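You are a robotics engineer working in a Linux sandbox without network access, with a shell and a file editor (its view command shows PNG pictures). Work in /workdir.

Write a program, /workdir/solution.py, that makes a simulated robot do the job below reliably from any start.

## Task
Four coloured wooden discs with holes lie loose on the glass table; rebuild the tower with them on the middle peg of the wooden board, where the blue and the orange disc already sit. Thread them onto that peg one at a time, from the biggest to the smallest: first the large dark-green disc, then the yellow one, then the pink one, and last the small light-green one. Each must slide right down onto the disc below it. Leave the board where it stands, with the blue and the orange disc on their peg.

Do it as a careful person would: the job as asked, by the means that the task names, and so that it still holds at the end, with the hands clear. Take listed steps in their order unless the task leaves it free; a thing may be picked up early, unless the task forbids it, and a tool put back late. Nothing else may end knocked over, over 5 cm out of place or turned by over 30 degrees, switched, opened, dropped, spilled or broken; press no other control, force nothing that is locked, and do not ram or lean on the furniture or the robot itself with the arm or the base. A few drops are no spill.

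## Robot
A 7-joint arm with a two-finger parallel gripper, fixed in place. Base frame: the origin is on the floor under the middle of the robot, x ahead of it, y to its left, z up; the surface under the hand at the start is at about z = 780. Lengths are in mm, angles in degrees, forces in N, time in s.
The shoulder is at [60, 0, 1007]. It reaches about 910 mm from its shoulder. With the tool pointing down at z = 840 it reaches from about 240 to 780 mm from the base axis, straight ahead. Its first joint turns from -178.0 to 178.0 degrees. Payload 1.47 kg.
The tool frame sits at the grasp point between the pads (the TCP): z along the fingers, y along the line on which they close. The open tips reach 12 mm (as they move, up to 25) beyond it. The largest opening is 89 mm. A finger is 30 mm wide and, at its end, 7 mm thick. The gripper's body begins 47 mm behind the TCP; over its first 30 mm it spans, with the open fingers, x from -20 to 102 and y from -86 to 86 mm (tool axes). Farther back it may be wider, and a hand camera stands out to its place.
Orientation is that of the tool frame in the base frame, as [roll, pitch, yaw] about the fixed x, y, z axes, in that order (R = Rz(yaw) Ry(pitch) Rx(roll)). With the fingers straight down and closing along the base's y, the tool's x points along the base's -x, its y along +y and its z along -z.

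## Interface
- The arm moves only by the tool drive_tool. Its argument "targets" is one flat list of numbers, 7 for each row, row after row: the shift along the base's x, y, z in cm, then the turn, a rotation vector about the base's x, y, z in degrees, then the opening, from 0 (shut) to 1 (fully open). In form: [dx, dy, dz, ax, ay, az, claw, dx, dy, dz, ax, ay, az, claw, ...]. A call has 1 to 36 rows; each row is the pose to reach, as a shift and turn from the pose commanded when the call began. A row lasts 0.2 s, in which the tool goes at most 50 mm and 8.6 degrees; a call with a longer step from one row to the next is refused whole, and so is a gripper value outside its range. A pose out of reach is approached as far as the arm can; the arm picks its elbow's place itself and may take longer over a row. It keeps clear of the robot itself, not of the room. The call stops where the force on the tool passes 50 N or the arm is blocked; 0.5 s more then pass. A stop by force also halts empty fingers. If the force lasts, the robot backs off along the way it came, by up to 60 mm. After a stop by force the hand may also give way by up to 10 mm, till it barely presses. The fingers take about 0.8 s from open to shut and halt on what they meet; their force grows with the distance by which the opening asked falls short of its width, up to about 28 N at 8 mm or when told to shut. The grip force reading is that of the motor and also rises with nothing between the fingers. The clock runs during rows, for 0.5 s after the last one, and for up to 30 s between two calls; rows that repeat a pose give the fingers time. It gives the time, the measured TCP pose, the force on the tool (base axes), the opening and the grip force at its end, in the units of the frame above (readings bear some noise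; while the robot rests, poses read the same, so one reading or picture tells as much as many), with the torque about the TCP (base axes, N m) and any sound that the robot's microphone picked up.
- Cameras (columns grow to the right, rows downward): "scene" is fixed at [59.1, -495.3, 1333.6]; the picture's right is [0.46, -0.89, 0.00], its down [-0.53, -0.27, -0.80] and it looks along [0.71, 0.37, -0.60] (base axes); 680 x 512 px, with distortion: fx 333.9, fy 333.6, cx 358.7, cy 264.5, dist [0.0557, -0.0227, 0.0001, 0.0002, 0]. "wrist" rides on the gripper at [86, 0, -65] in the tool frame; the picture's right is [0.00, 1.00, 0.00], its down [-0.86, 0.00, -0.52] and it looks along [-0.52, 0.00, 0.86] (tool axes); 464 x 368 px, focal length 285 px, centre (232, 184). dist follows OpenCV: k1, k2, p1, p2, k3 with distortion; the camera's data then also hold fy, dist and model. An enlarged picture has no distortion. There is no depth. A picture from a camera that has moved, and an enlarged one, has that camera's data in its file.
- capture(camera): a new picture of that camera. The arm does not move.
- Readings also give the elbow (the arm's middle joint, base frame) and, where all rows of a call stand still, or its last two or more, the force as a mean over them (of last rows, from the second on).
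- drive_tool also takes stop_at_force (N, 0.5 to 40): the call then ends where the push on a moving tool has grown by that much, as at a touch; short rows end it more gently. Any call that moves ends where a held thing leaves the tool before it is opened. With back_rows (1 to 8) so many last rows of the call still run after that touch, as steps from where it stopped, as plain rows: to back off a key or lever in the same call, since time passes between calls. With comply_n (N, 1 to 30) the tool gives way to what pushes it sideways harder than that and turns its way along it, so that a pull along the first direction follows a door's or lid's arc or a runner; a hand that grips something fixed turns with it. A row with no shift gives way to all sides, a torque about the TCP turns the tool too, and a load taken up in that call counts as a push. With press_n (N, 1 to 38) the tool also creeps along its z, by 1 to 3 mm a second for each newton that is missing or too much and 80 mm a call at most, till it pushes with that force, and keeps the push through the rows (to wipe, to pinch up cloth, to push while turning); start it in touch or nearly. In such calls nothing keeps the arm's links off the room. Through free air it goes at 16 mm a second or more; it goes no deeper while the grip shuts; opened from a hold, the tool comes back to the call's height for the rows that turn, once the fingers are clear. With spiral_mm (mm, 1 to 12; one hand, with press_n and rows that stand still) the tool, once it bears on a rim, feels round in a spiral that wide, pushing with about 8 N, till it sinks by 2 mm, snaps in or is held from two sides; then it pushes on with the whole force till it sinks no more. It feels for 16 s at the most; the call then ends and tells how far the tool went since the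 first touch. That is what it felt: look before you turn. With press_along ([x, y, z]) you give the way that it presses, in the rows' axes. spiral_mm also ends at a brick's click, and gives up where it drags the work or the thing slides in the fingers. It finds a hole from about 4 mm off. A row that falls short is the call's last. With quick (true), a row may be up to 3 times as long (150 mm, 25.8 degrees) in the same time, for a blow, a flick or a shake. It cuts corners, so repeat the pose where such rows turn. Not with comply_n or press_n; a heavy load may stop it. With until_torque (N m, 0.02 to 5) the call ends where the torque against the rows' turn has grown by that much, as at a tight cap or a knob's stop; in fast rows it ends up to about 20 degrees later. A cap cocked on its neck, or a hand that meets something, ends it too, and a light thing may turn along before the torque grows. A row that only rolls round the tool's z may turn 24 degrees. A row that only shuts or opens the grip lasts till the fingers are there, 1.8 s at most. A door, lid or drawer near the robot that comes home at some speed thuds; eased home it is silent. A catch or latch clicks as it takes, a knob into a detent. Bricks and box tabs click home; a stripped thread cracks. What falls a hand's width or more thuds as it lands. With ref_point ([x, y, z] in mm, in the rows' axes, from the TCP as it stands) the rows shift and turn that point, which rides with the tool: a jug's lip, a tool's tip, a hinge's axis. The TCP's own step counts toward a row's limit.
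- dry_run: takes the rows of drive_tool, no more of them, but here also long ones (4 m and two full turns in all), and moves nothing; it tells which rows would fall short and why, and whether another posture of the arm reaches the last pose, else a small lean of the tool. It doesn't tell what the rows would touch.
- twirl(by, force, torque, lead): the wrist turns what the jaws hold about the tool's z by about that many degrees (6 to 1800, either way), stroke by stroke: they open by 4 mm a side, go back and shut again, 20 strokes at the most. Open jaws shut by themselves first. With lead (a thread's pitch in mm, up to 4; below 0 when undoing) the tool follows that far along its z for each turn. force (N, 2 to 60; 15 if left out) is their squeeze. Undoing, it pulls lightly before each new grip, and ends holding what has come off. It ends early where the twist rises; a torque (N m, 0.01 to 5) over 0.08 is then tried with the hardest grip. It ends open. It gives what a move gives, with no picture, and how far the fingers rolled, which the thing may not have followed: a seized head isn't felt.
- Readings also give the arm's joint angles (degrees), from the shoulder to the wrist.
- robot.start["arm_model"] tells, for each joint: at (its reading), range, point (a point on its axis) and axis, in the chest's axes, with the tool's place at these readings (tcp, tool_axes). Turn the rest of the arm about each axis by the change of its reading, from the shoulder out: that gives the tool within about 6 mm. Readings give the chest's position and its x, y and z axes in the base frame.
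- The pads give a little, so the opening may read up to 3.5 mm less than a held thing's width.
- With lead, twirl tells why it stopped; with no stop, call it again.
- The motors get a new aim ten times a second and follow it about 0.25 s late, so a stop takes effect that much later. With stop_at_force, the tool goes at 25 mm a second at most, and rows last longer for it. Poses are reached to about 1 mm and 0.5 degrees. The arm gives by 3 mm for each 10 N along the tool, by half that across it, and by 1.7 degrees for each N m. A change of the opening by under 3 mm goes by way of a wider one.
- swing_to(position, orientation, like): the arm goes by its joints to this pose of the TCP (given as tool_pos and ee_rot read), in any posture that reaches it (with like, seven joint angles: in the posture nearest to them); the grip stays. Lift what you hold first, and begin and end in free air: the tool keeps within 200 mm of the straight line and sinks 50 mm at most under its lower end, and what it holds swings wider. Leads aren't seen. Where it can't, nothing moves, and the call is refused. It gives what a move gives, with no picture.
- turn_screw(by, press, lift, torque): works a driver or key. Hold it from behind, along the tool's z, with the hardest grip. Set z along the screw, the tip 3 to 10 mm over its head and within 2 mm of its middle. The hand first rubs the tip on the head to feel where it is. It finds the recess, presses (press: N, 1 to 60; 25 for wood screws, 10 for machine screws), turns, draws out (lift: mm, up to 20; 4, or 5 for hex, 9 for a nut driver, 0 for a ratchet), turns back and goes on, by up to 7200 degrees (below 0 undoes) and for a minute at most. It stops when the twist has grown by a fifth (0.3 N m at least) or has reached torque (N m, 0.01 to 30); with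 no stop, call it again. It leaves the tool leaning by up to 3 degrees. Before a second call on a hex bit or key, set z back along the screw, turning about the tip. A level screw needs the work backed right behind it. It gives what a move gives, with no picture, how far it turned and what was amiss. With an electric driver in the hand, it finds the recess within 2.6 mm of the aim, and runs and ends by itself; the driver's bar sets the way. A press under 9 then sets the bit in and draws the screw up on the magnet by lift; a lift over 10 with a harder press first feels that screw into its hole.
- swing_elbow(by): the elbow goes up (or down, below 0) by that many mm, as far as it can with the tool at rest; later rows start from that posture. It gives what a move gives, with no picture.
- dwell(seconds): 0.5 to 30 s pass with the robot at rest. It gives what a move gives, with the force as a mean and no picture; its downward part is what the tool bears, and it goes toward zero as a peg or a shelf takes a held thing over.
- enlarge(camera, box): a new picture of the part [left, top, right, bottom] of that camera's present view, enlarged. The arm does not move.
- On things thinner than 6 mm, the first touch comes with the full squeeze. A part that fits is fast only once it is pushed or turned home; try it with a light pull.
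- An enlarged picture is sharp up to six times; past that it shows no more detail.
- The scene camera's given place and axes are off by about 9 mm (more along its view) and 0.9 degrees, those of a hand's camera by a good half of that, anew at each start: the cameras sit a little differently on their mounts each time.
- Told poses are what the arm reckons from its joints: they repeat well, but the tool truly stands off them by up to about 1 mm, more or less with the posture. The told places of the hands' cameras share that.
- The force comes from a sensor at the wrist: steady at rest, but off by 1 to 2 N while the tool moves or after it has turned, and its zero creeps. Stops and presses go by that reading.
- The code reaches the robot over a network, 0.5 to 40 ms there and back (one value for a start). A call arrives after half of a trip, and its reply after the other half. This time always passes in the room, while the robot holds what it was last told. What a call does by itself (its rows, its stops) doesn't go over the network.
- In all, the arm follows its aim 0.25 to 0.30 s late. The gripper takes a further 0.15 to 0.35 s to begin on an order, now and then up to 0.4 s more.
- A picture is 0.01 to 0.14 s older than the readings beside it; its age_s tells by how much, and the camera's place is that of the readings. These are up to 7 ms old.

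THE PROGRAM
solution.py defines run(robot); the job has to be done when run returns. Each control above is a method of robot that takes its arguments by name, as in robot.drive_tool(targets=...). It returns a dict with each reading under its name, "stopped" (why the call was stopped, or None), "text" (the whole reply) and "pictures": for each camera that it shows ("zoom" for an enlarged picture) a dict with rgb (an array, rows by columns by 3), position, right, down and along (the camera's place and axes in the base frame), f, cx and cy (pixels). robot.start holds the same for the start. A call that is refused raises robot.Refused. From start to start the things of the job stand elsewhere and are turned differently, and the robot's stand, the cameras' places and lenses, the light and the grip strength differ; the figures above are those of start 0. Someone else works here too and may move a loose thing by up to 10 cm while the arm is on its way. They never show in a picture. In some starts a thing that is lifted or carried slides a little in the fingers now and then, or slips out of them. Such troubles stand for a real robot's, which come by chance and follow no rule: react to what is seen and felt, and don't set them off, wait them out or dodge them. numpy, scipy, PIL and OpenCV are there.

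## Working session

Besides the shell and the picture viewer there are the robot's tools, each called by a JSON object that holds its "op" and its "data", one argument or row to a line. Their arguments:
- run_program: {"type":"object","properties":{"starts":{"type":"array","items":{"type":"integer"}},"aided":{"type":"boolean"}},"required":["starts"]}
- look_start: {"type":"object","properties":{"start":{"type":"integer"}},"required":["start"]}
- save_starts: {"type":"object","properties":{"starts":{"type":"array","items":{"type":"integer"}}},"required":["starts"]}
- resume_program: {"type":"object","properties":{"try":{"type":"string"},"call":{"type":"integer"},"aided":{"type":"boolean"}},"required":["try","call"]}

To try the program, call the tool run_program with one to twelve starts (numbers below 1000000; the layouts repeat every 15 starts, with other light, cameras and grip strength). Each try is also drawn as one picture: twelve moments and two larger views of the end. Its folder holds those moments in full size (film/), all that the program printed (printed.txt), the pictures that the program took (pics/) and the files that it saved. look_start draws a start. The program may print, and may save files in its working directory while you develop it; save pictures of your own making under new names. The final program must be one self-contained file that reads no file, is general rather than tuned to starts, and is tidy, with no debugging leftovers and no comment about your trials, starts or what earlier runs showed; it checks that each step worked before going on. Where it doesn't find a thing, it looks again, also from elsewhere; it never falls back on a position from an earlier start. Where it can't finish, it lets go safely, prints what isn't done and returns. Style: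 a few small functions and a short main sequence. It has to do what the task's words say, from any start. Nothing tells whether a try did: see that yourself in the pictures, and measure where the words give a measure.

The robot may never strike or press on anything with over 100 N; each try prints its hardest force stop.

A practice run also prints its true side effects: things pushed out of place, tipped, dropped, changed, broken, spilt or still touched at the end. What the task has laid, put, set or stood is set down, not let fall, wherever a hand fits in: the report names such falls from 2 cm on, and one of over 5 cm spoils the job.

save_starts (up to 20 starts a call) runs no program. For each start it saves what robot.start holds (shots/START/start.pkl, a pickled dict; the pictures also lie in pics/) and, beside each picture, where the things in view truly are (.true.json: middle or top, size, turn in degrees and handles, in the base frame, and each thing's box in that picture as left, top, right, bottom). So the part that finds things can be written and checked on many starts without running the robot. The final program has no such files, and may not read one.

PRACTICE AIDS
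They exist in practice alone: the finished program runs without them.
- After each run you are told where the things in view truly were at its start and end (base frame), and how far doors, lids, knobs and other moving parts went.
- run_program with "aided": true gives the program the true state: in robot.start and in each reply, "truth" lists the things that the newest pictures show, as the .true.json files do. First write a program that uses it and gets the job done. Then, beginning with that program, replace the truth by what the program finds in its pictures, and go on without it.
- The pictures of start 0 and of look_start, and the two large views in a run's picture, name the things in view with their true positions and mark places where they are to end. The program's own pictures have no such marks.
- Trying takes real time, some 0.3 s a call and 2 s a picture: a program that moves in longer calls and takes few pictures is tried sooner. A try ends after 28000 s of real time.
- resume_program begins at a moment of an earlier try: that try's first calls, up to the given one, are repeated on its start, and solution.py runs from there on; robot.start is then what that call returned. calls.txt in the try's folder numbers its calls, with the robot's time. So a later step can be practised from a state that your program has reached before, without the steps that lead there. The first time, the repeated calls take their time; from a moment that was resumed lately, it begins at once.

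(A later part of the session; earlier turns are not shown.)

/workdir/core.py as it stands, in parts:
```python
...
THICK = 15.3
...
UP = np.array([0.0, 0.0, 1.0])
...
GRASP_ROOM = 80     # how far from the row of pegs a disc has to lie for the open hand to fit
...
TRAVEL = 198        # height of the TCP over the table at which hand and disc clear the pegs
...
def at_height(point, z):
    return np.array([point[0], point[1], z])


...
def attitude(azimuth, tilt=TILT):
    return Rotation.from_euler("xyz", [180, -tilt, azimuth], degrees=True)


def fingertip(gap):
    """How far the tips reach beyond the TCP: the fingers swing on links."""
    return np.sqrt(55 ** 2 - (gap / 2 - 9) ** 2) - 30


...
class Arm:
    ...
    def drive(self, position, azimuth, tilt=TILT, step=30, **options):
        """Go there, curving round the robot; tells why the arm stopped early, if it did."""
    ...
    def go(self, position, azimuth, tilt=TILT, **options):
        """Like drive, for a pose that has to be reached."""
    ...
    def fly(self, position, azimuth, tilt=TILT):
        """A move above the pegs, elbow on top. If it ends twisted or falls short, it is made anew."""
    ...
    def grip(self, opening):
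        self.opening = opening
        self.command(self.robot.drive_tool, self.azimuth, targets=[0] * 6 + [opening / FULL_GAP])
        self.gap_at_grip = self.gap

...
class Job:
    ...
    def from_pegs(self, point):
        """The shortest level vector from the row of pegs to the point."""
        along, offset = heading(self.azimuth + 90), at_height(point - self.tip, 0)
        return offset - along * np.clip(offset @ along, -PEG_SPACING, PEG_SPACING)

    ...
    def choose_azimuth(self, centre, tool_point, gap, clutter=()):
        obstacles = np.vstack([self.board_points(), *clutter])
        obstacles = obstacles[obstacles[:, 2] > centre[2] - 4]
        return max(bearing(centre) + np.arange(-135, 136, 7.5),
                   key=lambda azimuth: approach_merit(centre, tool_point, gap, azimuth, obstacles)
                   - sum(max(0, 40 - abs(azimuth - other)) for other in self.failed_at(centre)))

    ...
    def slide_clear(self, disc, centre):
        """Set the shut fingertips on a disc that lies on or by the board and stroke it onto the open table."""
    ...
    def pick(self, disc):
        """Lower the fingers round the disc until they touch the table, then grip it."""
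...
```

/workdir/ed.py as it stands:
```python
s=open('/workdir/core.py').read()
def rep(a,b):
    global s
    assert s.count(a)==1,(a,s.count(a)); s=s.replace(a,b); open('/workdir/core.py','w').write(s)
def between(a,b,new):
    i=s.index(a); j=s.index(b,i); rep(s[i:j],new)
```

```bash
cd /workdir && cat -n core.py | sed -n 360,720p; cat harness.py; cat res.py
```

```text
   360	def retried(step, tries):
   361	    """Run step(attempt) until it works."""
   362	    for attempt in range(tries - 1):
   363	        try:
   364	            return step(attempt)
   365	        except Trouble as trouble:
   366	            print(f"Trying again: {trouble}")
   367	    return step(tries - 1)
   368	
   369	
   370	# ---------------------------------------------------------------- the job
   371	
   372	class Job:
   373	    def __init__(self, robot):
   374	        self.arm = Arm(robot)
   375	        self.table = TABLE_ABOUT
   376	        self.places = {}          # where each disc was last seen
   377	        self.tower = [ORANGE]     # the discs above the blue one
   378	        self.tip = None           # top of the middle peg
   379	        self.azimuth = None       # square to the row of pegs
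   380	        self.free_spot = None     # centre and azimuth of the last grasp on the bare table
   381	        self.blocked = []         # centre and azimuth of grasps that have failed
   382	
   383	    def seat(self, index):
   384	        """Height of the centre of that disc of the tower."""
   385	        return self.table + BOARD_HEIGHT + (index + 1.5) * THICK
   386	
   387	    def level(self, disc):
   388	        """Height at which the disc's centre is to be expected."""
   389	        return self.seat(self.tower.index(disc)) if disc in self.tower else self.table + THICK / 2
   390	
   391	    def from_pegs(self, point):
   392	        """The shortest level vector from the row of pegs to the point."""
   393	        along, offset = heading(self.azimuth + 90), at_height(point - self.tip, 0)
   394	        return offset - along * np.clip(offset @ along, -PEG_SPACING, PEG_SPACING)
   395	
   396	    def is_by_board(self, point):
   397	        return np.linalg.norm(self.from_pegs(point)) < GRASP_ROOM
   398	
   399	    def find_loose(self, view, disc):
   400	        """The centre of a loose disc, lying flat or leaning on the board; or None."""
   401	        centre = find_disc(view, disc, self.table + THICK / 2)
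   402	        if centre is not None or self.tip is None:
   403	            return centre
   404	        return next((oval for oval in find_ovals(view, disc, self.table + THICK)
   405	                     if self.is_by_board(oval) and apart(oval, self.tip) > ORANGE.diameter / 2), None)
   406	
   407	    def rise(self):
   408	        arm = self.arm
   409	        if arm.position[2] < self.table + TRAVEL - 5:
   410	            arm.go(at_height(arm.position, self.table + TRAVEL), arm.azimuth, arm.tilt, step=25)
   411	
   412	    def search(self, disc):
   413	        """Look down on the table from one place after another, nearest first, until the disc shows."""
   414	        eyes = [at_height(SHOULDER + reach * heading(angle), self.table + height)
   415	                for reach, height in ((460, 450), (640, 380)) for angle in (15, -20, 50, -50, 80)]
   416	        for eye in sorted(eyes, key=lambda eye: apart(eye, self.places.get(disc, eyes[0]))):
   417	            self.arm.put_camera(eye, bearing(eye), 31)
   418	            view = self.arm.look()
   419	            found = {other: self.find_loose(view, other) for other in LOOSE if other not in self.tower}
   420	            if disc in self.tower:
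   421	                found[disc] = find_disc(view, disc, self.level(disc))
   422	            self.places |= {other: view.on_level(view.pixels(centre), self.level(other))
   423	                            for other, centre in found.items() if centre is not None}
   424	            if found[disc] is not None:
   425	                return self.places[disc]
   426	        raise Trouble(f"the {disc.name} disc is nowhere to be seen")
   427	
   428	    def calibrate(self, attempt):
   429	        """Sight the orange disc from several poses to learn how the camera sits and how high the table is."""
   430	        arm, views, centres = self.arm, [], []
   431	        centre = self.search(ORANGE)
   432	        ahead = bearing(centre) - 15 + 10 * attempt
   433	        for angle, offset, height, turn, tilt in ((90, 150, 400, 0, TILT), (-90, 150, 400, 0, TILT),
   434	                                                  (0, 0, 275, -70, TILT), (0, 0, 275, 0, TILT), (0, 0, 275, 90, TILT),
   435	                                                  (45, 85, 245, 45, 0), (-35, 85, 245, -35, 0)):
   436	            arm.put_camera(centre + offset * heading(ahead + angle) + height * UP, ahead + turn, tilt)
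   437	            view = arm.look_at(centre, 110)
   438	            seen = find_disc(view, ORANGE, centre[2])
   439	            if seen is not None:
   440	                views.append(view)
   441	                centres.append(seen)
   442	                centre = np.mean(centres, axis=0)
   443	        if len(views) < 6:
   444	            raise Trouble("the orange disc was sighted too seldom")
   445	        arm.mount, self.places[ORANGE] = fit_mount(views, centres)
   446	        self.table += self.places[ORANGE][2] - self.seat(0)
   447	        self.tip, self.azimuth = at_height(self.places[ORANGE], self.table + PEG_HEIGHT), ahead
   448	
   449	    def sight_peg(self):
   450	        """Bring the camera over the middle peg and measure its tip and the line of the pegs."""
   451	        arm, top, z = self.arm, self.tower[-1], self.level(self.tower[-1])
   452	        for back in (12, 12, 8, 16, 12):
   453	            eye = self.tip - back * heading(self.azimuth)
   454	            arm.fly(at_height(eye - attitude(self.azimuth).apply(CAMERA), self.table + TRAVEL), self.azimuth)
   455	            view = arm.look_at(at_height(self.tip, z), 90)
   456	            centre = find_disc(view, top, z)
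   457	            if centre is None:
   458	                self.tip = at_height(self.search(top), self.tip[2])
   459	                continue
   460	            tip = find_peg_tip(view, top, centre, self.tip[2])
   461	            if tip is not None and apart(tip, self.tip) < 5 and apart(tip, centre) < 5:
   462	                self.tip, self.azimuth = tip, find_board_azimuth(arm.look(), tip)
   463	                return
   464	            self.tip = at_height(centre, self.tip[2])
   465	        raise Trouble("the tip of the middle peg does not show")
   466	
   467	    def peg_tips(self):
   468	        return self.tip + np.outer([-PEG_SPACING, 0, PEG_SPACING], heading(self.azimuth + 90))
   469	
   470	    def board_points(self):
   471	        """Points on the board, its pegs and the tower."""
   472	        across, along = heading(self.azimuth), heading(self.azimuth + 90)
   473	        spokes, foot = heading(np.arange(0, 360, 20.0)), at_height(self.tip, self.table + BOARD_HEIGHT)
   474	        plate = [foot + a * BOARD_HALF_LENGTH * along + b * BOARD_HALF_WIDTH * across
   475	                 for a in np.linspace(-1, 1, 26) for b in np.linspace(-1, 1, 11)]
   476	        pegs = [tip - down * UP + PEG_RADIUS * spokes[::3] for tip in self.peg_tips() for down in range(0, 140, 10)]
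   477	        discs = [at_height(foot, self.seat(index)) + (disc.diameter / 2 + 3) * spokes
   478	                 for index, disc in enumerate([ORANGE] + self.tower, -1)]
   479	        return np.vstack(plate + pegs + discs)
   480	
   481	    def failed_at(self, centre):
   482	        return [azimuth for place, azimuth in self.blocked if apart(place, centre) < 10]
   483	
   484	    def choose_azimuth(self, centre, tool_point, gap, clutter=()):
   485	        obstacles = np.vstack([self.board_points(), *clutter])
   486	        obstacles = obstacles[obstacles[:, 2] > centre[2] - 4]
   487	        return max(bearing(centre) + np.arange(-135, 136, 7.5),
   488	                   key=lambda azimuth: approach_merit(centre, tool_point, gap, azimuth, obstacles)
   489	                   - sum(max(0, 40 - abs(azimuth - other)) for other in self.failed_at(centre)))
   490	
   491	    def hover(self, disc):
   492	        """Bring the open hand high over the disc, turned for the best grasp; gives its centre and that azimuth."""
   493	        arm, centre, clutter = self.arm, self.places.get(disc), ()
   494	        arm.opening = disc.diameter + SLACK
   495	        for look in range(6):
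   496	            if centre is None:
   497	                centre = self.search(disc)
   498	            azimuth = self.choose_azimuth(centre, grip_point(disc), arm.opening, clutter)
   499	            arm.fly(at_height(centre - attitude(azimuth).apply(grip_point(disc)), self.table + TRAVEL), azimuth)
   500	            view, expected = arm.look(), centre
   501	            centre = self.find_loose(view, disc)
   502	            if centre is not None:
   503	                centre = self.find_loose(arm.look_at(centre, disc.diameter + 30), disc)
   504	            if centre is not None:
   505	                self.places[disc], clutter = centre, find_clutter(view, disc, centre)
   506	                best = self.choose_azimuth(centre, grip_point(disc), arm.opening, clutter)
   507	                if apart(centre, expected) < 10 and (abs(best - azimuth) < 10 or look > 1):
   508	                    return centre, azimuth
   509	        raise Trouble(f"the {disc.name} disc cannot be made out from above")
   510	
   511	    def slide_clear(self, disc, centre):
   512	        """Set the shut fingertips on a disc that lies on or by the board and stroke it onto the open table."""
   513	        arm, corner, away = self.arm, np.array([-15, 0, fingertip(0)]), self.from_pegs(centre)
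   514	        veer = (0, 75, -75)[len(self.failed_at(centre)) % 3]
   515	        stroke = 12 * heading(bearing(SHOULDER + away) + veer) - 6 * UP
   516	        azimuth = self.choose_azimuth(centre + THICK / 2 * UP, corner, 0)
   517	        offset = attitude(azimuth).apply(corner)
   518	        self.blocked.append((centre, azimuth))
   519	        arm.grip(0)
   520	        arm.fly(at_height(centre - offset, self.table + TRAVEL), azimuth)
   521	        arm.go(at_height(centre, self.table + 45) - offset, azimuth, step=4, stop_at_force=3)
   522	        arm.drive(at_height(centre, self.table + 8) - offset, azimuth, step=1, stop_at_force=2)
   523	        for _ in range(12):
   524	            under = arm.position + offset
   525	            if under[2] < self.table + 7 or np.linalg.norm(self.from_pegs(under)) > GRASP_ROOM + 20:
   526	                break
   527	            arm.drive(arm.position + stroke, azimuth, step=2, stop_at_force=6)
   528	        self.places[disc] = at_height(under, self.level(disc))
   529	
   530	    def pick(self, disc):
   531	        """Lower the fingers round the disc until they touch the table, then grip it."""
   532	        arm = self.arm
   533	        centre, azimuth = self.hover(disc)
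   534	        if apart(centre, self.peg_tips()).min() < 12:
   535	            raise Trouble(f"the {disc.name} disc hangs on a peg, but not in its place")
   536	        if self.is_by_board(centre):
   537	            self.slide_clear(disc, centre)
   538	            raise Trouble(f"the {disc.name} disc first had to be slid clear of the board")
   539	        offset = attitude(azimuth).apply(grip_point(disc))
   540	        self.blocked.append((centre, azimuth))
   541	        arm.go(at_height(centre - offset, self.table + TRAVEL - 10), azimuth)
   542	        arm.go(centre - offset + 22 * UP, azimuth, step=5, stop_at_force=6)
   543	        expected, centre = centre, find_disc(arm.look_at(centre, disc.diameter + 25), disc, centre[2])
   544	        if centre is None or np.linalg.norm(centre - expected) > 6:
   545	            raise Trouble(f"the {disc.name} disc is no longer under the hand")
   546	        arm.go(centre - offset + 3 * UP, azimuth, step=4, stop_at_force=4)
   547	        touched = arm.drive(centre - offset - 7 * UP, azimuth, step=1.5, stop_at_force=3)
   548	        advance = (fingertip(disc.diameter) - fingertip(arm.gap)) * np.cos(np.radians(TILT))
   549	        arm.go(at_height(centre - offset, arm.position[2] + advance + 0.6) if touched else centre - offset, azimuth)
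   550	        arm.grip(0)
   551	        if not arm.holds(disc):
   552	            raise Trouble(f"the fingers missed the {disc.name} disc")
   553	        self.blocked.pop()
   554	        self.free_spot = centre, azimuth
   555	        self.rise()
   556	
   557	    def held_offset(self, disc):
   558	        """From the TCP to the centre of the held disc, once the hand is square to the board."""
   559	        arm = self.arm
   560	        if arm.gap < arm.gap_at_grip - 0.04 * disc.diameter:
   561	            raise Trouble(f"the {disc.name} disc has tipped in the fingers or left them")
   562	        expected = arm.position + arm.rotation.apply(grip_point(disc))
   563	        centre = find_disc(arm.look_at(expected, disc.diameter + 20), disc, expected[2])
   564	        if centre is None or np.linalg.norm(centre - expected) > 7:
   565	            raise Trouble(f"the {disc.name} disc does not sit well in the fingers")
   566	        return (attitude(self.azimuth) * arm.rotation.inv()).apply(centre - arm.position)
   567	
   568	    def thread(self, disc):
   569	        """Centre the hole over the peg, lead the disc down until it rests on the tower, and let go."""
   570	        arm = self.arm
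   571	        self.sight_peg()
   572	        offset = self.held_offset(disc)
   573	        for _ in range(4):
   574	            arm.go(self.tip - offset + 15 * UP, self.azimuth, step=15)
   575	            offset = self.held_offset(disc)
   576	            if apart(arm.position + offset, self.tip) < 1.2:
   577	                break
   578	        arm.go(self.tip - offset - 15 * UP, self.azimuth, step=2, stop_at_force=4)
   579	        seated = at_height(self.tip, self.seat(len(self.tower))) - offset
   580	        for force in (5, 10, 15):
   581	            stopped = arm.drive(seated + 7 * UP, self.azimuth, step=5, stop_at_force=force)
   582	            if not arm.holds(disc):
   583	                raise Trouble(f"the {disc.name} disc has left the fingers")
   584	            if not stopped:
   585	                break
   586	        touched = arm.drive(seated - 7 * UP, self.azimuth, step=1.5, stop_at_force=3)
   587	        if not touched or arm.position[2] > seated[2] + 6:
   588	            raise Trouble(f"the {disc.name} disc was not felt to meet the tower")
   589	        arm.grip(disc.diameter + 12)
   590	        self.rise()
   591	
   592	    def is_seated(self, disc):
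   593	        """Whether the disc shows on the peg, right on top of the tower."""
   594	        seat = at_height(self.tip, self.seat(len(self.tower)))
   595	        self.arm.fly(at_height(seat - 45 * heading(self.azimuth), self.table + TRAVEL), self.azimuth)
   596	        centre = find_disc(self.arm.look_at(seat, 90), disc, seat[2])
   597	        return centre is not None and apart(centre, seat) < 7 and abs(centre[2] - seat[2]) < 0.75 * THICK
   598	
   599	    def lay_down(self, disc):
   600	        """Carry the held disc to the free spot and lower it until it touches the table."""
   601	        arm, (centre, azimuth) = self.arm, self.free_spot
   602	        position = centre - attitude(azimuth).apply(grip_point(disc))
   603	        if apart(arm.position, position) > 10:
   604	            self.rise()
   605	            arm.fly(at_height(position, self.table + TRAVEL), azimuth)
   606	        if not arm.drive(position + 20 * UP, azimuth, step=5, stop_at_force=5):
   607	            arm.drive(position - 3 * UP, azimuth, step=0.6, stop_at_force=2)
   608	        self.places[disc] = centre
   609	
   610	    def clear_hand(self, disc):
   611	        """Get back to an open, empty hand at travel height."""
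   612	        arm = self.arm
   613	        arm.grip(arm.opening)
   614	        if arm.opening == 0 and arm.gap > PEG_RADIUS:
   615	            held = arm.position + arm.rotation.apply(grip_point(disc))
   616	            on_peg = apart(held, self.tip) < 10 and held[2] < self.tip[2] - THICK
   617	            if arm.gap > THICK - 2.5 and not on_peg:
   618	                self.lay_down(disc)
   619	            arm.grip(disc.diameter + 12)
   620	        self.rise()
   621	        arm.grip(disc.diameter + SLACK)
   622	
   623	    def stack(self, disc, attempt):
   624	        if attempt:
   625	            retried(lambda _: self.clear_hand(disc), 2)
   626	        if not (attempt and self.is_seated(disc)):
   627	            self.pick(disc)
   628	            self.thread(disc)
   629	            if not self.is_seated(disc):
   630	                raise Trouble(f"the {disc.name} disc does not show on top of the tower")
   631	        self.tower.append(disc)
   632	
   633	
   634	def run(robot):
   635	    job, disc = Job(robot), LOOSE[0]
   636	    try:
   637	        job.rise()
   638	        retried(job.calibrate, 3)
   639	        job.sight_peg()
   640	        for disc in LOOSE:
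   641	            retried(lambda attempt: job.stack(disc, attempt), 8)
   642	        job.arm.go(job.arm.position + 80 * UP, job.azimuth)
   643	        print("The tower is rebuilt.")
   644	    except Trouble as trouble:
   645	        left = ", ".join(other.name for other in LOOSE if other not in job.tower)
   646	        print(f"Stopped: {trouble}. Discs not on the tower: {left or 'none'}.")
   647	        try:
   648	            retried(lambda _: job.clear_hand(disc), 2)
   649	        except Trouble as further:
   650	            print(f"The hand could not be cleared: {further}")


# ---- practice harness
import pickle as _pk
_run = run
def dbg(*a):
    with open('dbg.txt','a') as f: print(*a,file=f)
class _Spy:
    def __init__(s, r): s.r=r; s.start=r.start; s.Refused=r.Refused; s.n=0; s.T={}; s.hook=None
    def __getattr__(s, name):
        def call(**kw):
            if s.hook: kw=s.hook(name,kw) or kw
            o=getattr(s.r,name)(**kw); s.n+=1
            for t in o.get('truth',[]): s.T[t['name']]=t
            if 'tool_pos' in o: dbg('M',s.n,o['t'],o['tool_pos'],round(o['ee_rot'][2]),o['force'],o['finger_gap'],'J',*[round(j) for j in o['joint angles']],'|',(o['stopped'] or '')[:70],*[l for l in o['text'].split('\n') if 'sound' in l or 'heard' in l])
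            return o
        return call
def _wrap(name,spy):
    f=globals()[name]
    def g(*a):
        r=f(*a); dbg('V',spy.n,name,*[x.name for x in a if isinstance(x,Disc)],None if r is None else np.round(np.hstack(r) if isinstance(r,tuple) else r,2).tolist()); return r
    globals()[name]=g
def run(robot):
    spy=_Spy(robot)
    for n in ('find_disc','find_peg_tip','find_board_azimuth','fit_mount'): _wrap(n,spy)
    if 'inject' in globals(): inject(spy)
    _run(spy)

def _run(robot):
    job=Job(robot); job.arm.mount=np.array(MOUNT[:6]); job.arm.opening=0
    job.tip=at_height(MOUNT[6:],925); job.azimuth=-2; d=LOOSE[0]; job.places[d]=np.array([616,30,788.]); job.free_spot=job.places[d],40
    retried(lambda a: job.stack(d,a+1),6)
MOUNT= [2.48, 1.78, 2.88, -0.46, 0.18, -0.01, 520.98, 176.41, 814.62]
```

```bash
cd /workdir && cp core.py core_before_slide.py && python3 - <<'E'
from ed import *
s=open('core.py').read()
a=s.index("    def slide_clear(self")
b=s.index("    def pick(self")
new='''    def slide_clear(self, disc, centre):
        """Set the shut fingertips on a disc that lies by the board and slide it out onto the open table."""
        arm, corner, away = self.arm, np.array([-15, 0, fingertip(0)]), self.from_pegs(centre)
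        shift = away * ((GRASP_ROOM + 25) / np.linalg.norm(away) - 1)
        azimuth = self.choose_azimuth(centre + THICK / 2 * UP, corner, 0)
        position = at_height(centre, self.table + THICK) - attitude(azimuth).apply(corner)
        self.blocked.append((centre, azimuth))
        arm.grip(0)
        arm.fly(at_height(position, self.table + TRAVEL), azimuth)
        arm.go(position + 30 * UP, azimuth, step=4, stop_at_force=3)
        if arm.drive(position - 7 * UP, azimuth, step=1, stop_at_force=2):
            arm.drive(arm.position + shift, azimuth, step=2, press_n=3, press_along=[0, 0, -1])
            self.places[disc] = centre + shift

'''
open('core.py','w').write(s[:a]+new+s[b:])
E
cat lay.py; cat inj_drop.py; cat inj_tilt.py; ls
```

```text
LAY=[[[521.0, 125.0], [632.0, -117.0], [348.0, 40.0], [507.0, 522.0], [478.0, 399.0]], [[571.0, 75.0], [689.0, -178.0], [494.0, -144.0], [567.0, 436.0], [399.0, 296.0]], [[521.0, 175.0], [616.0, 30.0], [356.0, 150.0], [471.0, 548.0], [449.0, 342.0]], [[471.0, 175.0], [658.0, 5.0], [327.0, -32.0], [423.0, 562.0], [371.0, 418.0]], [[471.0, 175.0], [688.0, -70.0], [349.0, -109.0], [390.0, 463.0], [333.0, 331.0]], [[521.0, 125.0], [634.0, 69.0], [392.0, -65.0], [500.0, 539.0], [465.0, 356.0]], [[471.0, 175.0], [680.0, 107.0], [395.0, 19.0], [430.0, 573.0], [396.0, 475.0]], [[521.0, 125.0], [762.0, 18.0], [463.0, -31.0], [518.0, 454.0], [446.0, 366.0]], [[521.0, 125.0], [653.0, -53.0], [451.0, -134.0], [495.0, 455.0], [413.0, 371.0]], [[471.0, 175.0], [720.0, -2.0], [408.0, -39.0], [438.0, 521.0], [296.0, 398.0]], [[571.0, 125.0], [667.0, 99.0], [532.0, -58.0], [555.0, 501.0], [440.0, 285.0]], [[521.0, 175.0], [724.0, -73.0], [373.0, -84.0], [514.0, 475.0], [433.0, 426.0]], [[521.0, 75.0], [736.0, -37.0], [399.0, -100.0],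 [517.0, 489.0], [358.0, 372.0]], [[471.0, 175.0], [573.0, 128.0], [378.0, 67.0], [452.0, 553.0], [331.0, 458.0]], [[471.0, 175.0], [610.0, 25.0], [394.0, -85.0], [459.0, 511.0], [311.0, 413.0]]]

def inject(spy):
    # practice only: let the disc go at a random moment of the carry
    rng=np.random.default_rng(int(abs(sum(spy.start['tool_pos']))*10)+int(spy.start['pictures']['wrist']['rgb'].sum()))
    st={}; plan={d.name:(int(rng.choice([0,1,2,2,2])),rng.uniform(.45,.85)) for d in LOOSE}
    pick=Job.pick; drive=Arm.drive
    def truth(tag):
        o=spy.capture(camera='scene'); o=spy.capture(camera='wrist')
        t=spy.T[{'dark-green':'large green','light-green':'small green'}.get(st['d'].name,st['d'].name)+' disc']
        print(tag,spy.n,st['d'].name,np.round(np.array(t['centre'])-at_height(st['job'].tip,0)),t['tilt'])
    def p(self,disc): st['d']=disc; st['job']=self; st['k']=0; return pick(self,disc)
    Job.pick=p
    def d(self,position,azimuth,tilt=TILT,**kw):
        if self.opening==0 and st['d'].name in plan:
            k,f=plan[st['d'].name]
            if st['k']==k:
                del plan[st['d'].name]
                drive(self,self.position+f*(position-self.position),self.azimuth+f*(azimuth-self.azimuth))
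                g=self.gap_at_grip; self.grip(self.gap+8); self.grip(0); self.gap_at_grip=g; truth(f'DROP {k} {f:.1f}')
                return 'the held thing left the tool'
            st['k']+=1
        return drive(self,position,azimuth,tilt,**kw)
    Arm.drive=d

def inject(spy):
    # practice only: grasp with a different lean, so that the disc sits tilted in the fingers
    base=attitude; offs={'dark-green':14,'yellow':-14,'pink':-22,'light-green':20}
    grip=Arm.grip; st={}
    pick=Job.pick
    def p(self,disc): st['d']=disc; st['job']=self; return pick(self,disc)
    Job.pick=p
    def g(self,opening):
        if opening==0 and st['d'].name in offs:
            d=st['d']; t=TILT+offs.pop(d.name); c=self.position+self.rotation.apply(grip_point(d)); az=self.azimuth
            self.go(c+.5*UP-attitude(az,t).apply(grip_point(d)),az,t); grip(self,0); self.go(self.position+40*UP,az,t); self.go(self.position,az)
        else: grip(self,opening)
    Arm.grip=g
    def hook(name,kw):
        if name=='drive_tool' and 'job' in st and st['job'].arm.opening<70 and apart(st['job'].arm.position,st['job'].tip)<15:
            o=spy.r.capture(camera='wrist'); spy.n+=1; T={t['name']:t for t in o['truth']}
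            n={'dark-green':'large green','light-green':'small green'}.get(st['d'].name,st['d'].name)+' disc'
            dbg('T',n,T[n]['centre'],T[n]['tilt'],'board',T['wooden peg board']['centre'],T['wooden peg board']['tilt'])
    spy.hook=hook
M.pkl
aided.py
aug.py
col.py
core.py
core_before_slide.py
ed.py
ev.py
exp.py
fk.py
gaps.py
harness.py
hs.py
inj_drop.py
inj_tilt.py
lay.py
lp.py
m.png
m_scene_a.png
m_scene_b.png
m_wrist.png
mont.py
moved.py
ov.py
pics
reg.py
res.py
runs
shots
solution.py
start0
t1.py
t2.py
t3.py
t4.py
t5.py
t6.py
vis.py
```

```bash
cd /workdir && cat core.py harness.py > solution.py && python3 -c "import solution"
```

```text
(no output)
```

{"op": "run_program", "data": {
  "starts": [20010,20011,20012,20013,20014,20015,20016,20017,20018,20019,20020,20021]
}}

```text
start 20010: the program ran to its end; ended at 199 s after 140 calls; force stops 0; side effects: none; picture: runs/022_start20010/film.png
truly, at the start (base frame, mm): large green disc middle [632.0, -117.0, 788.0], turned -147.0 degrees; middle peg top [521.0, 125.0, 792.0], turned -92.0 degrees; yellow disc middle [348.0, 40.0, 788.0], turned 32.0 degrees; pink disc middle [507.0, 522.0, 788.0], turned -157.0 degrees; small green disc middle [478.0, 399.0, 788.0], turned 42.0 degrees; orange disc middle [522.0, 126.0, 815.0], turned -73.0 degrees; blue disc middle [521.0, 125.0, 800.0], turned -90.0 degrees; wooden peg board middle [521.0, 125.0, 852.0], turned -92.0 degrees
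truly, at the end (base frame, mm): large green disc middle [523.0, 125.0, 831.0], turned -135.0 degrees; middle peg top [522.0, 126.0, 792.0], turned -92.0 degrees; yellow disc middle [522.0, 125.0, 846.0], turned 134.0 degrees; pink disc middle [522.0, 126.0, 861.0], turned 153.0 degrees; small green disc middle [522.0, 126.0, 876.0], turned -4.0 degrees; orange disc middle [522.0, 126.0, 815.0], turned -73.0 degrees; blue disc middle [521.0, 125.0, 800.0], turned -90.0 degrees; wooden peg board middle [522.0, 126.0, 852.0], turned -92.0 degrees; terminal cover middle [653.0, 367.0, 816.0], turned to -0.0 degrees (shut 0.0, open 85.0); mains cord middle [773.0, 29.0, 783.0]; red stop button middle [680.0, 473.0, 869.0], slid to 0.0 (shut 0.0, open 4.0)
truly, parts that move: terminal cover turns from 0 (shut) to 85 (open) degrees: -0 at the start, -0 to -0 on the way, -0 at the end; red stop button slides from 0 (shut) to 4 (open) mm: 0 at the start, 0 to 0 on the way, 0 at the end; servo flange turns from 0 (shut) to 360 (open) degrees: 0 at the start, 0 to 0 on the way, 0 at the end
Trying again: the dark-green disc was not felt to meet the tower
The tower is rebuilt.

start 20011: the program ran to its end; ended at 232 s after 163 calls; force stops 0; side effects: none; picture: runs/022_start20011/film.png
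truly, at the start (base frame, mm): large green disc middle [689.0, -178.0, 788.0], turned 161.0 degrees; middle peg top [571.0, 75.0, 792.0], turned -92.0 degrees; yellow disc middle [494.0, -144.0, 788.0], turned 15.0 degrees; pink disc middle [567.0, 436.0, 788.0], turned -165.0 degrees; small green disc middle [399.0, 296.0, 788.0], turned 131.0 degrees; orange disc middle [572.0, 76.0, 815.0], turned -73.0 degrees; blue disc middle [571.0, 75.0, 800.0], turned -90.0 degrees; wooden peg board middle [571.0, 75.0, 852.0], turned -92.0 degrees
truly, at the end (base frame, mm): large green disc middle [571.0, 74.0, 831.0], turned 167.0 degrees; middle peg top [572.0, 75.0, 792.0], turned -92.0 degrees; yellow disc middle [572.0, 74.0, 846.0], turned -19.0 degrees; pink disc middle [573.0, 74.0, 861.0], turned 164.0 degrees; small green disc middle [572.0, 73.0, 876.0], turned 139.0 degrees; orange disc middle [573.0, 75.0, 815.0], turned -73.0 degrees; blue disc middle [572.0, 74.0, 800.0], turned -90.0 degrees; wooden peg board middle [572.0, 75.0, 852.0], turned -92.0 degrees; terminal cover middle [703.0, 317.0, 816.0], turned to -0.0 degrees (shut 0.0, open 85.0); mains cord middle [823.0, -21.0, 783.0]; red stop button middle [731.0, 423.0, 869.0], slid to 0.0 (shut 0.0, open 4.0)
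truly, parts that move: terminal cover turns from 0 (shut) to 85 (open) degrees: -0 at the start, -0 to -0 on the way, -0 at the end; red stop button slides from 0 (shut) to 4 (open) mm: 0 at the start, 0 to 0 on the way, 0 at the end; servo flange turns from 0 (shut) to 360 (open) degrees: 0 at the start, 0 to 0 on the way, 0 at the end
Trying again: the dark-green disc was not felt to meet the tower
Trying again: the pink disc has tipped in the fingers or left them
The tower is rebuilt.

start 20012: the program ran to its end; ended at 189 s after 136 calls; force stops 0; side effects: none; picture: runs/022_start20012/film.png
truly, at the start (base frame, mm): large green disc middle [616.0, 30.0, 788.0], turned -160.0 degrees; middle peg top [521.0, 175.0, 792.0], turned -92.0 degrees; yellow disc middle [356.0, 150.0, 788.0], turned -21.0 degrees; pink disc middle [471.0, 548.0, 788.0], turned 59.0 degrees; small green disc middle [449.0, 342.0, 788.0], turned -17.0 degrees
truly, at the end (base frame, mm): large green disc middle [521.0, 176.0, 831.0], turned 150.0 degrees; middle peg top [521.0, 175.0, 792.0], turned -92.0 degrees; yellow disc middle [521.0, 176.0, 846.0], turned 54.0 degrees; pink disc middle [522.0, 175.0, 861.0], turned 4.0 degrees; small green disc middle [522.0, 176.0, 876.0], turned -60.0 degrees; orange disc middle [522.0, 176.0, 815.0], turned -73.0 degrees; blue disc middle [521.0, 175.0, 800.0], turned -90.0 degrees; wooden peg board middle [521.0, 175.0, 852.0], turned -92.0 degrees; terminal cover middle [653.0, 417.0, 816.0], turned to -0.0 degrees (shut 0.0, open 85.0); mains cord middle [773.0, 79.0, 783.0]; red stop button middle [681.0, 523.0, 869.0], slid to 0.0 (shut 0.0, open 4.0)
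truly, parts that move: terminal cover turns from 0 (shut) to 85 (open) degrees: -0 at the start, -0 to -0 on the way, -0 at the end; red stop button slides from 0 (shut) to 4 (open) mm: 0 at the start, 0 to 0 on the way, 0 at the end
The tower is rebuilt.

start 20013: the program ran to its end; ended at 195 s after 140 calls; force stops 0; side effects: none; picture: runs/022_start20013/film.png
truly, at the start (base frame, mm): large green disc middle [658.0, 5.0, 788.0], turned 130.0 degrees; middle peg top [471.0, 175.0, 792.0], turned -92.0 degrees; yellow disc middle [327.0, -32.0, 788.0], turned -154.0 degrees; pink disc middle [423.0, 562.0, 788.0], turned -26.0 degrees; small green disc middle [371.0, 418.0, 788.0], turned 176.0 degrees; orange disc middle [472.0, 176.0, 815.0], turned -73.0 degrees; blue disc middle [471.0, 175.0, 800.0], turned -90.0 degrees; wooden peg board middle [471.0, 175.0, 852.0], turned -92.0 degrees
truly, at the end (base frame, mm): large green disc middle [472.0, 176.0, 831.0], turned 103.0 degrees; middle peg top [472.0, 176.0, 792.0], turned -92.0 degrees; yellow disc middle [472.0, 176.0, 846.0], turned 82.0 degrees; pink disc middle [472.0, 176.0, 861.0], turned -78.0 degrees; small green disc middle [472.0, 176.0, 876.0], turned 121.0 degrees; orange disc middle [472.0, 176.0, 815.0], turned -73.0 degrees; blue disc middle [471.0, 175.0, 800.0], turned -90.0 degrees; wooden peg board middle [472.0, 176.0, 852.0], turned -92.0 degrees; terminal cover middle [603.0, 417.0, 816.0], turned to -0.0 degrees (shut 0.0, open 85.0); mains cord middle [723.0, 79.0, 783.0]; red stop button middle [631.0, 523.0, 869.0], slid to 0.0 (shut 0.0, open 4.0)
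truly, parts that move: terminal cover turns from 0 (shut) to 85 (open) degrees: -0 at the start, -0 to -0 on the way, -0 at the end; red stop button slides from 0 (shut) to 4 (open) mm: 0 at the start, 0 to 0 on the way, 0 at the end; servo flange turns from 0 (shut) to 360 (open) degrees: 0 at the start, 0 to 0 on the way, 0 at the end
Trying again: the dark-green disc was not felt to meet the tower
The tower is rebuilt.

start 20014: the program ran to its end; ended at 182 s after 128 calls; force stops 0; side effects: none; picture: runs/022_start20014/film.png
truly, at the start (base frame, mm): large green disc middle [688.0, -70.0, 788.0], turned 78.0 degrees; middle peg top [471.0, 175.0, 792.0], turned -92.0 degrees; yellow disc middle [349.0, -109.0, 788.0], turned -173.0 degrees; pink disc middle [390.0, 463.0, 788.0], turned 130.0 degrees; small green disc middle [333.0, 331.0, 788.0], turned -174.0 degrees; orange disc middle [472.0, 176.0, 815.0], turned -73.0 degrees; blue disc middle [471.0, 175.0, 800.0], turned -90.0 degrees; wooden peg board middle [471.0, 175.0, 852.0], turned -92.0 degrees; terminal cover middle [603.0, 417.0, 816.0], turned to -0.0 degrees (shut 0.0, open 85.0)
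truly, at the end (base frame, mm): large green disc middle [471.0, 176.0, 831.0], turned 82.0 degrees; middle peg top [471.0, 176.0, 792.0], turned -92.0 degrees; yellow disc middle [471.0, 176.0, 846.0], turned 102.0 degrees; pink disc middle [471.0, 175.0, 861.0], turned 72.0 degrees; small green disc middle [472.0, 176.0, 876.0], turned -159.0 degrees; orange disc middle [473.0, 176.0, 815.0], turned -73.0 degrees; blue disc middle [471.0, 175.0, 800.0], turned -90.0 degrees; wooden peg board middle [471.0, 176.0, 852.0], turned -92.0 degrees; terminal cover middle [603.0, 417.0, 816.0], turned to -0.0 degrees (shut 0.0, open 85.0); mains cord middle [723.0, 79.0, 783.0]; red stop button middle [631.0, 523.0, 869.0], slid to 0.0 (shut 0.0, open 4.0)
truly, parts that move: terminal cover turns from 0 (shut) to 85 (open) degrees: -0 at the start, -0 to -0 on the way, -0 at the end; red stop button slides from 0 (shut) to 4 (open) mm: 0 at the start, 0 to 0 on the way, 0 at the end
The tower is rebuilt.

start 20015: the program ran to its end; ended at 202 s after 146 calls; force stops 0; side effects: none; picture: runs/022_start20015/film.png
truly, at the start (base frame, mm): large green disc middle [634.0, 69.0, 788.0], turned 157.0 degrees; middle peg top [521.0, 125.0, 792.0], turned -92.0 degrees; yellow disc middle [392.0, -65.0, 788.0], turned 163.0 degrees; pink disc middle [500.0, 539.0, 788.0], turned -92.0 degrees; small green disc middle [465.0, 356.0, 788.0], turned 15.0 degrees; orange disc middle [522.0, 126.0, 815.0], turned -73.0 degrees; blue disc middle [521.0, 125.0, 800.0], turned -90.0 degrees; wooden peg board middle [521.0, 125.0, 852.0], turned -92.0 degrees; terminal cover middle [653.0, 367.0, 816.0], turned to -0.0 degrees (shut 0.0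, open 85.0); red stop button middle [681.0, 473.0, 869.0], slid to 0.0 (shut 0.0, open 4.0)
truly, at the end (base frame, mm): large green disc middle [523.0, 125.0, 831.0], turned 49.0 degrees; middle peg top [521.0, 125.0, 792.0], turned -92.0 degrees; yellow disc middle [521.0, 125.0, 846.0], turned 73.0 degrees; pink disc middle [521.0, 125.0, 861.0], turned -143.0 degrees; small green disc middle [522.0, 125.0, 876.0], turned -28.0 degrees; orange disc middle [523.0, 126.0, 815.0], turned -73.0 degrees; blue disc middle [521.0, 125.0, 800.0], turned -90.0 degrees; wooden peg board middle [521.0, 125.0, 852.0], turned -92.0 degrees; terminal cover middle [653.0, 367.0, 816.0], turned to -0.0 degrees (shut 0.0, open 85.0); mains cord middle [773.0, 29.0, 783.0]; red stop button middle [681.0, 473.0, 869.0], slid to 0.0 (shut 0.0, open 4.0)
truly, parts that move: terminal cover turns from 0 (shut) to 85 (open) degrees: -0 at the start, -0 to -0 on the way, -0 at the end; red stop button slides from 0 (shut) to 4 (open) mm: 0 at the start, 0 to 0 on the way, 0 at the end
The tower is rebuilt.

start 20016: the program ran to its end; ended at 195 s after 140 calls; force stops 0; side effects: none; picture: runs/022_start20016/film.png
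truly, at the start (base frame, mm): large green disc middle [680.0, 107.0, 788.0], turned -75.0 degrees; middle peg top [471.0, 175.0, 792.0], turned -92.0 degrees; yellow disc middle [395.0, 19.0, 788.0], turned -25.0 degrees; pink disc middle [430.0, 573.0, 788.0], turned 109.0 degrees; small green disc middle [396.0, 475.0, 788.0], turned -76.0 degrees; orange disc middle [472.0, 176.0, 815.0], turned -73.0 degrees; blue disc middle [471.0, 175.0, 800.0], turned -90.0 degrees; wooden peg board middle [471.0, 175.0, 852.0], turned -92.0 degrees; terminal cover middle [603.0, 417.0, 816.0], turned to -0.0 degrees (shut 0.0, open 85.0); red stop button middle [631.0, 523.0, 869.0], slid to 0.0 (shut 0.0, open 4.0); mains cord middle [723.0, 79.0, 783.0]; power unit middle [673.0, 464.0, 818.0], turned -90.0 degrees
truly, at the end (base frame, mm): large green disc middle [472.0, 175.0, 831.0], turned -147.0 degrees; middle peg top [471.0, 175.0, 792.0], turned -92.0 degrees; yellow disc middle [471.0, 175.0, 846.0], turned -121.0 degrees; pink disc middle [471.0, 175.0, 861.0], turned 47.0 degrees; small green disc middle [471.0, 175.0, 876.0], turned -134.0 degrees; orange disc middle [472.0, 176.0, 815.0], turned -73.0 degrees; blue disc middle [471.0, 175.0, 800.0], turned -90.0 degrees; wooden peg board middle [471.0, 175.0, 852.0], turned -92.0 degrees; terminal cover middle [603.0, 417.0, 816.0], turned to -0.0 degrees (shut 0.0, open 85.0); mains cord middle [723.0, 79.0, 783.0]; red stop button middle [631.0, 523.0, 869.0], slid to 0.0 (shut 0.0, open 4.0)
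truly, parts that move: terminal cover turns from 0 (shut) to 85 (open) degrees: -0 at the start, -0 to -0 on the way, -0 at the end; red stop button slides from 0 (shut) to 4 (open) mm: 0 at the start, 0 to 0 on the way, 0 at the end; laptop lid turns from 0 (shut) to 135 (open) degrees: 115.4 at the start, 115.4 to 115.4 on the way, 115.4 at the end; servo flange turns from 0 (shut) to 360 (open) degrees: 0 at the start, 0 to 0 on the way, 0 at the end
The tower is rebuilt.

start 20017: the program ran to its end; ended at 228 s after 165 calls; force stops 0; side effects: none; picture: runs/022_start20017/film.png
truly, at the start (base frame, mm): large green disc middle [762.0, 18.0, 788.0], turned -63.0 degrees; middle peg top [521.0, 125.0, 792.0], turned -92.0 degrees; yellow disc middle [463.0, -31.0, 788.0], turned 135.0 degrees; pink disc middle [518.0, 454.0, 788.0], turned -145.0 degrees; small green disc middle [446.0, 366.0, 788.0], turned -99.0 degrees; orange disc middle [522.0, 126.0, 815.0], turned -73.0 degrees; blue disc middle [521.0, 125.0, 800.0], turned -90.0 degrees; wooden peg board middle [521.0, 125.0, 852.0], turned -92.0 degrees; mains cord middle [773.0, 29.0, 783.0]
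truly, at the end (base frame, mm): large green disc middle [522.0, 125.0, 831.0], turned -108.0 degrees; middle peg top [521.0, 125.0, 792.0], turned -92.0 degrees; yellow disc middle [520.0, 125.0, 846.0], turned 73.0 degrees; pink disc middle [521.0, 125.0, 861.0], turned -139.0 degrees; small green disc middle [521.0, 125.0, 876.0], turned -137.0 degrees; orange disc middle [522.0, 126.0, 815.0], turned -73.0 degrees; blue disc middle [520.0, 125.0, 800.0], turned -90.0 degrees; wooden peg board middle [521.0, 125.0, 852.0], turned -92.0 degrees; terminal cover middle [653.0, 367.0, 816.0], turned to -0.0 degrees (shut 0.0, open 85.0); mains cord middle [773.0, 29.0, 783.0]; red stop button middle [681.0, 473.0, 869.0], slid to 0.0 (shut 0.0, open 4.0)
truly, parts that move: terminal cover turns from 0 (shut) to 85 (open) degrees: -0 at the start, -0 to -0 on the way, -0 at the end; red stop button slides from 0 (shut) to 4 (open) mm: 0 at the start, 0 to 0 on the way, 0 at the end
Trying again: the dark-green disc was not felt to meet the tower
Trying again: the light-green disc has tipped in the fingers or left them
The tower is rebuilt.

start 20018: the program ran to its end; ended at 182 s after 134 calls; force stops 0; side effects: none; picture: runs/022_start20018/film.png
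truly, at the start (base frame, mm): large green disc middle [653.0, -53.0, 788.0], turned 159.0 degrees; middle peg top [521.0, 125.0, 792.0], turned -92.0 degrees; yellow disc middle [451.0, -134.0, 788.0], turned -69.0 degrees; pink disc middle [495.0, 455.0, 788.0], turned -109.0 degrees; small green disc middle [413.0, 371.0, 788.0], turned -108.0 degrees; orange disc middle [522.0, 126.0, 815.0], turned -73.0 degrees; blue disc middle [521.0, 125.0, 800.0], turned -90.0 degrees; wooden peg board middle [521.0, 125.0, 852.0], turned -92.0 degrees; mains cord middle [773.0, 29.0, 783.0]
truly, at the end (base frame, mm): large green disc middle [523.0, 125.0, 831.0], turned 135.0 degrees; middle peg top [522.0, 125.0, 792.0], turned -92.0 degrees; yellow disc middle [522.0, 125.0, 846.0], turned -109.0 degrees; pink disc middle [521.0, 125.0, 861.0], turned -159.0 degrees; small green disc middle [523.0, 125.0, 876.0], turned -170.0 degrees; orange disc middle [523.0, 126.0, 815.0], turned -73.0 degrees; blue disc middle [521.0, 125.0, 800.0], turned -90.0 degrees; wooden peg board middle [522.0, 125.0, 852.0], turned -92.0 degrees; terminal cover middle [653.0, 367.0, 816.0], turned to -0.0 degrees (shut 0.0, open 85.0); mains cord middle [773.0, 29.0, 783.0]; red stop button middle [681.0, 473.0, 869.0], slid to 0.0 (shut 0.0, open 4.0)
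truly, parts that move: terminal cover turns from 0 (shut) to 85 (open) degrees: -0 at the start, -0 to -0 on the way, -0 at the end; red stop button slides from 0 (shut) to 4 (open) mm: 0 at the start, 0 to 0 on the way, 0 at the end; servo flange turns from 0 (shut) to 360 (open) degrees: 0 at the start, 0 to 0 on the way, 0 at the end
Trying again: the dark-green disc was not felt to meet the tower
The tower is rebuilt.

start 20019: the program ran to its end; ended at 187 s after 137 calls; force stops 0; side effects: none; picture: runs/022_start20019/film.png
truly, at the start (base frame, mm): large green disc middle [720.0, -2.0, 788.0], turned 33.0 degrees; middle peg top [471.0, 175.0, 792.0], turned -92.0 degrees; yellow disc middle [408.0, -39.0, 788.0], turned 102.0 degrees; pink disc middle [438.0, 521.0, 788.0], turned -137.0 degrees; small green disc middle [296.0, 398.0, 788.0], turned 92.0 degrees; orange disc middle [472.0, 176.0, 815.0], turned -73.0 degrees; blue disc middle [471.0, 175.0, 800.0], turned -90.0 degrees; wooden peg board middle [471.0, 175.0, 852.0], turned -92.0 degrees
truly, at the end (base frame, mm): large green disc middle [472.0, 175.0, 831.0], turned 12.0 degrees; middle peg top [472.0, 176.0, 792.0], turned -93.0 degrees; yellow disc middle [472.0, 175.0, 846.0], turned 12.0 degrees; pink disc middle [473.0, 175.0, 861.0], turned 162.0 degrees; small green disc middle [472.0, 175.0, 876.0], turned 75.0 degrees; orange disc middle [474.0, 176.0, 815.0], turned -73.0 degrees; blue disc middle [472.0, 175.0, 800.0], turned -90.0 degrees; wooden peg board middle [472.0, 176.0, 852.0], turned -93.0 degrees; terminal cover middle [603.0, 417.0, 816.0], turned to -0.0 degrees (shut 0.0, open 85.0); mains cord middle [723.0, 79.0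, 783.0]; red stop button middle [631.0, 523.0, 869.0], slid to 0.0 (shut 0.0, open 4.0)
truly, parts that move: terminal cover turns from 0 (shut) to 85 (open) degrees: -0 at the start, -0 to -0 on the way, -0 at the end; red stop button slides from 0 (shut) to 4 (open) mm: 0 at the start, 0 to 0 on the way, 0 at the end
The tower is rebuilt.

start 20020: the program ran to its end; ended at 186 s after 133 calls; force stops 0; side effects: none; picture: runs/022_start20020/film.png
truly, at the start (base frame, mm): large green disc middle [667.0, 99.0, 788.0], turned 155.0 degrees; middle peg top [571.0, 125.0, 792.0], turned -92.0 degrees; yellow disc middle [532.0, -58.0, 788.0], turned 154.0 degrees; pink disc middle [555.0, 501.0, 788.0], turned -59.0 degrees; small green disc middle [440.0, 285.0, 788.0], turned -109.0 degrees; orange disc middle [572.0, 126.0, 815.0], turned -73.0 degrees; blue disc middle [571.0, 125.0, 800.0], turned -90.0 degrees; wooden peg board middle [571.0, 125.0, 852.0], turned -92.0 degrees
truly, at the end (base frame, mm): large green disc middle [572.0, 126.0, 831.0], turned 61.0 degrees; middle peg top [571.0, 125.0, 792.0], turned -92.0 degrees; yellow disc middle [571.0, 125.0, 846.0], turned 122.0 degrees; pink disc middle [571.0, 126.0, 861.0], turned -107.0 degrees; small green disc middle [571.0, 125.0, 876.0], turned -108.0 degrees; orange disc middle [572.0, 126.0, 815.0], turned -73.0 degrees; blue disc middle [571.0, 125.0, 800.0], turned -90.0 degrees; wooden peg board middle [571.0, 125.0, 852.0], turned -92.0 degrees; terminal cover middle [703.0, 367.0, 816.0], turned to -0.0 degrees (shut 0.0, open 85.0); mains cord middle [823.0, 29.0, 783.0]; red stop button middle [730.0, 473.0, 869.0], slid to 0.0 (shut 0.0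, open 4.0)
truly, parts that move: terminal cover turns from 0 (shut) to 85 (open) degrees: -0 at the start, -0 to -0 on the way, -0 at the end; red stop button slides from 0 (shut) to 4 (open) mm: 0 at the start, 0 to 0 on the way, 0 at the end
The tower is rebuilt.

start 20021: the program ran to its end; ended at 184 s after 134 calls; force stops 0; side effects: none; picture: runs/022_start20021/film.png
truly, at the start (base frame, mm): large green disc middle [724.0, -73.0, 788.0], turned -139.0 degrees; middle peg top [521.0, 175.0, 792.0], turned -92.0 degrees; yellow disc middle [373.0, -84.0, 788.0], turned 80.0 degrees; pink disc middle [514.0, 475.0, 788.0], turned -139.0 degrees; small green disc middle [433.0, 426.0, 788.0], turned -102.0 degrees; orange disc middle [522.0, 176.0, 815.0], turned -73.0 degrees; blue disc middle [521.0, 175.0, 800.0], turned -90.0 degrees; wooden peg board middle [521.0, 175.0, 852.0], turned -92.0 degrees
truly, at the end (base frame, mm): large green disc middle [523.0, 176.0, 831.0], turned -135.0 degrees; middle peg top [522.0, 176.0, 792.0], turned -92.0 degrees; yellow disc middle [523.0, 175.0, 846.0], turned -4.0 degrees; pink disc middle [522.0, 175.0, 861.0], turned -157.0 degrees; small green disc middle [523.0, 176.0, 876.0], turned -153.0 degrees; orange disc middle [523.0, 176.0, 815.0], turned -73.0 degrees; blue disc middle [522.0, 175.0, 800.0], turned -90.0 degrees; wooden peg board middle [522.0, 176.0, 852.0], turned -92.0 degrees; terminal cover middle [653.0, 417.0, 816.0], turned to -0.0 degrees (shut 0.0, open 85.0); mains cord middle [773.0, 79.0, 783.0]; red stop button middle [681.0, 523.0, 869.0], slid to 0.0 (shut 0.0, open 4.0)
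truly, parts that move: terminal cover turns from 0 (shut) to 85 (open) degrees: -0 at the start, -0 to -0 on the way, -0 at the end; red stop button slides from 0 (shut) to 4 (open) mm: 0 at the start, 0 to 0 on the way, 0 at the end; servo flange turns from 0 (shut) to 360 (open) degrees: 0 at the start, 0 to 0 on the way, 0 at the end
Trying again: the dark-green disc was not felt to meet the tower
The tower is rebuilt.
```

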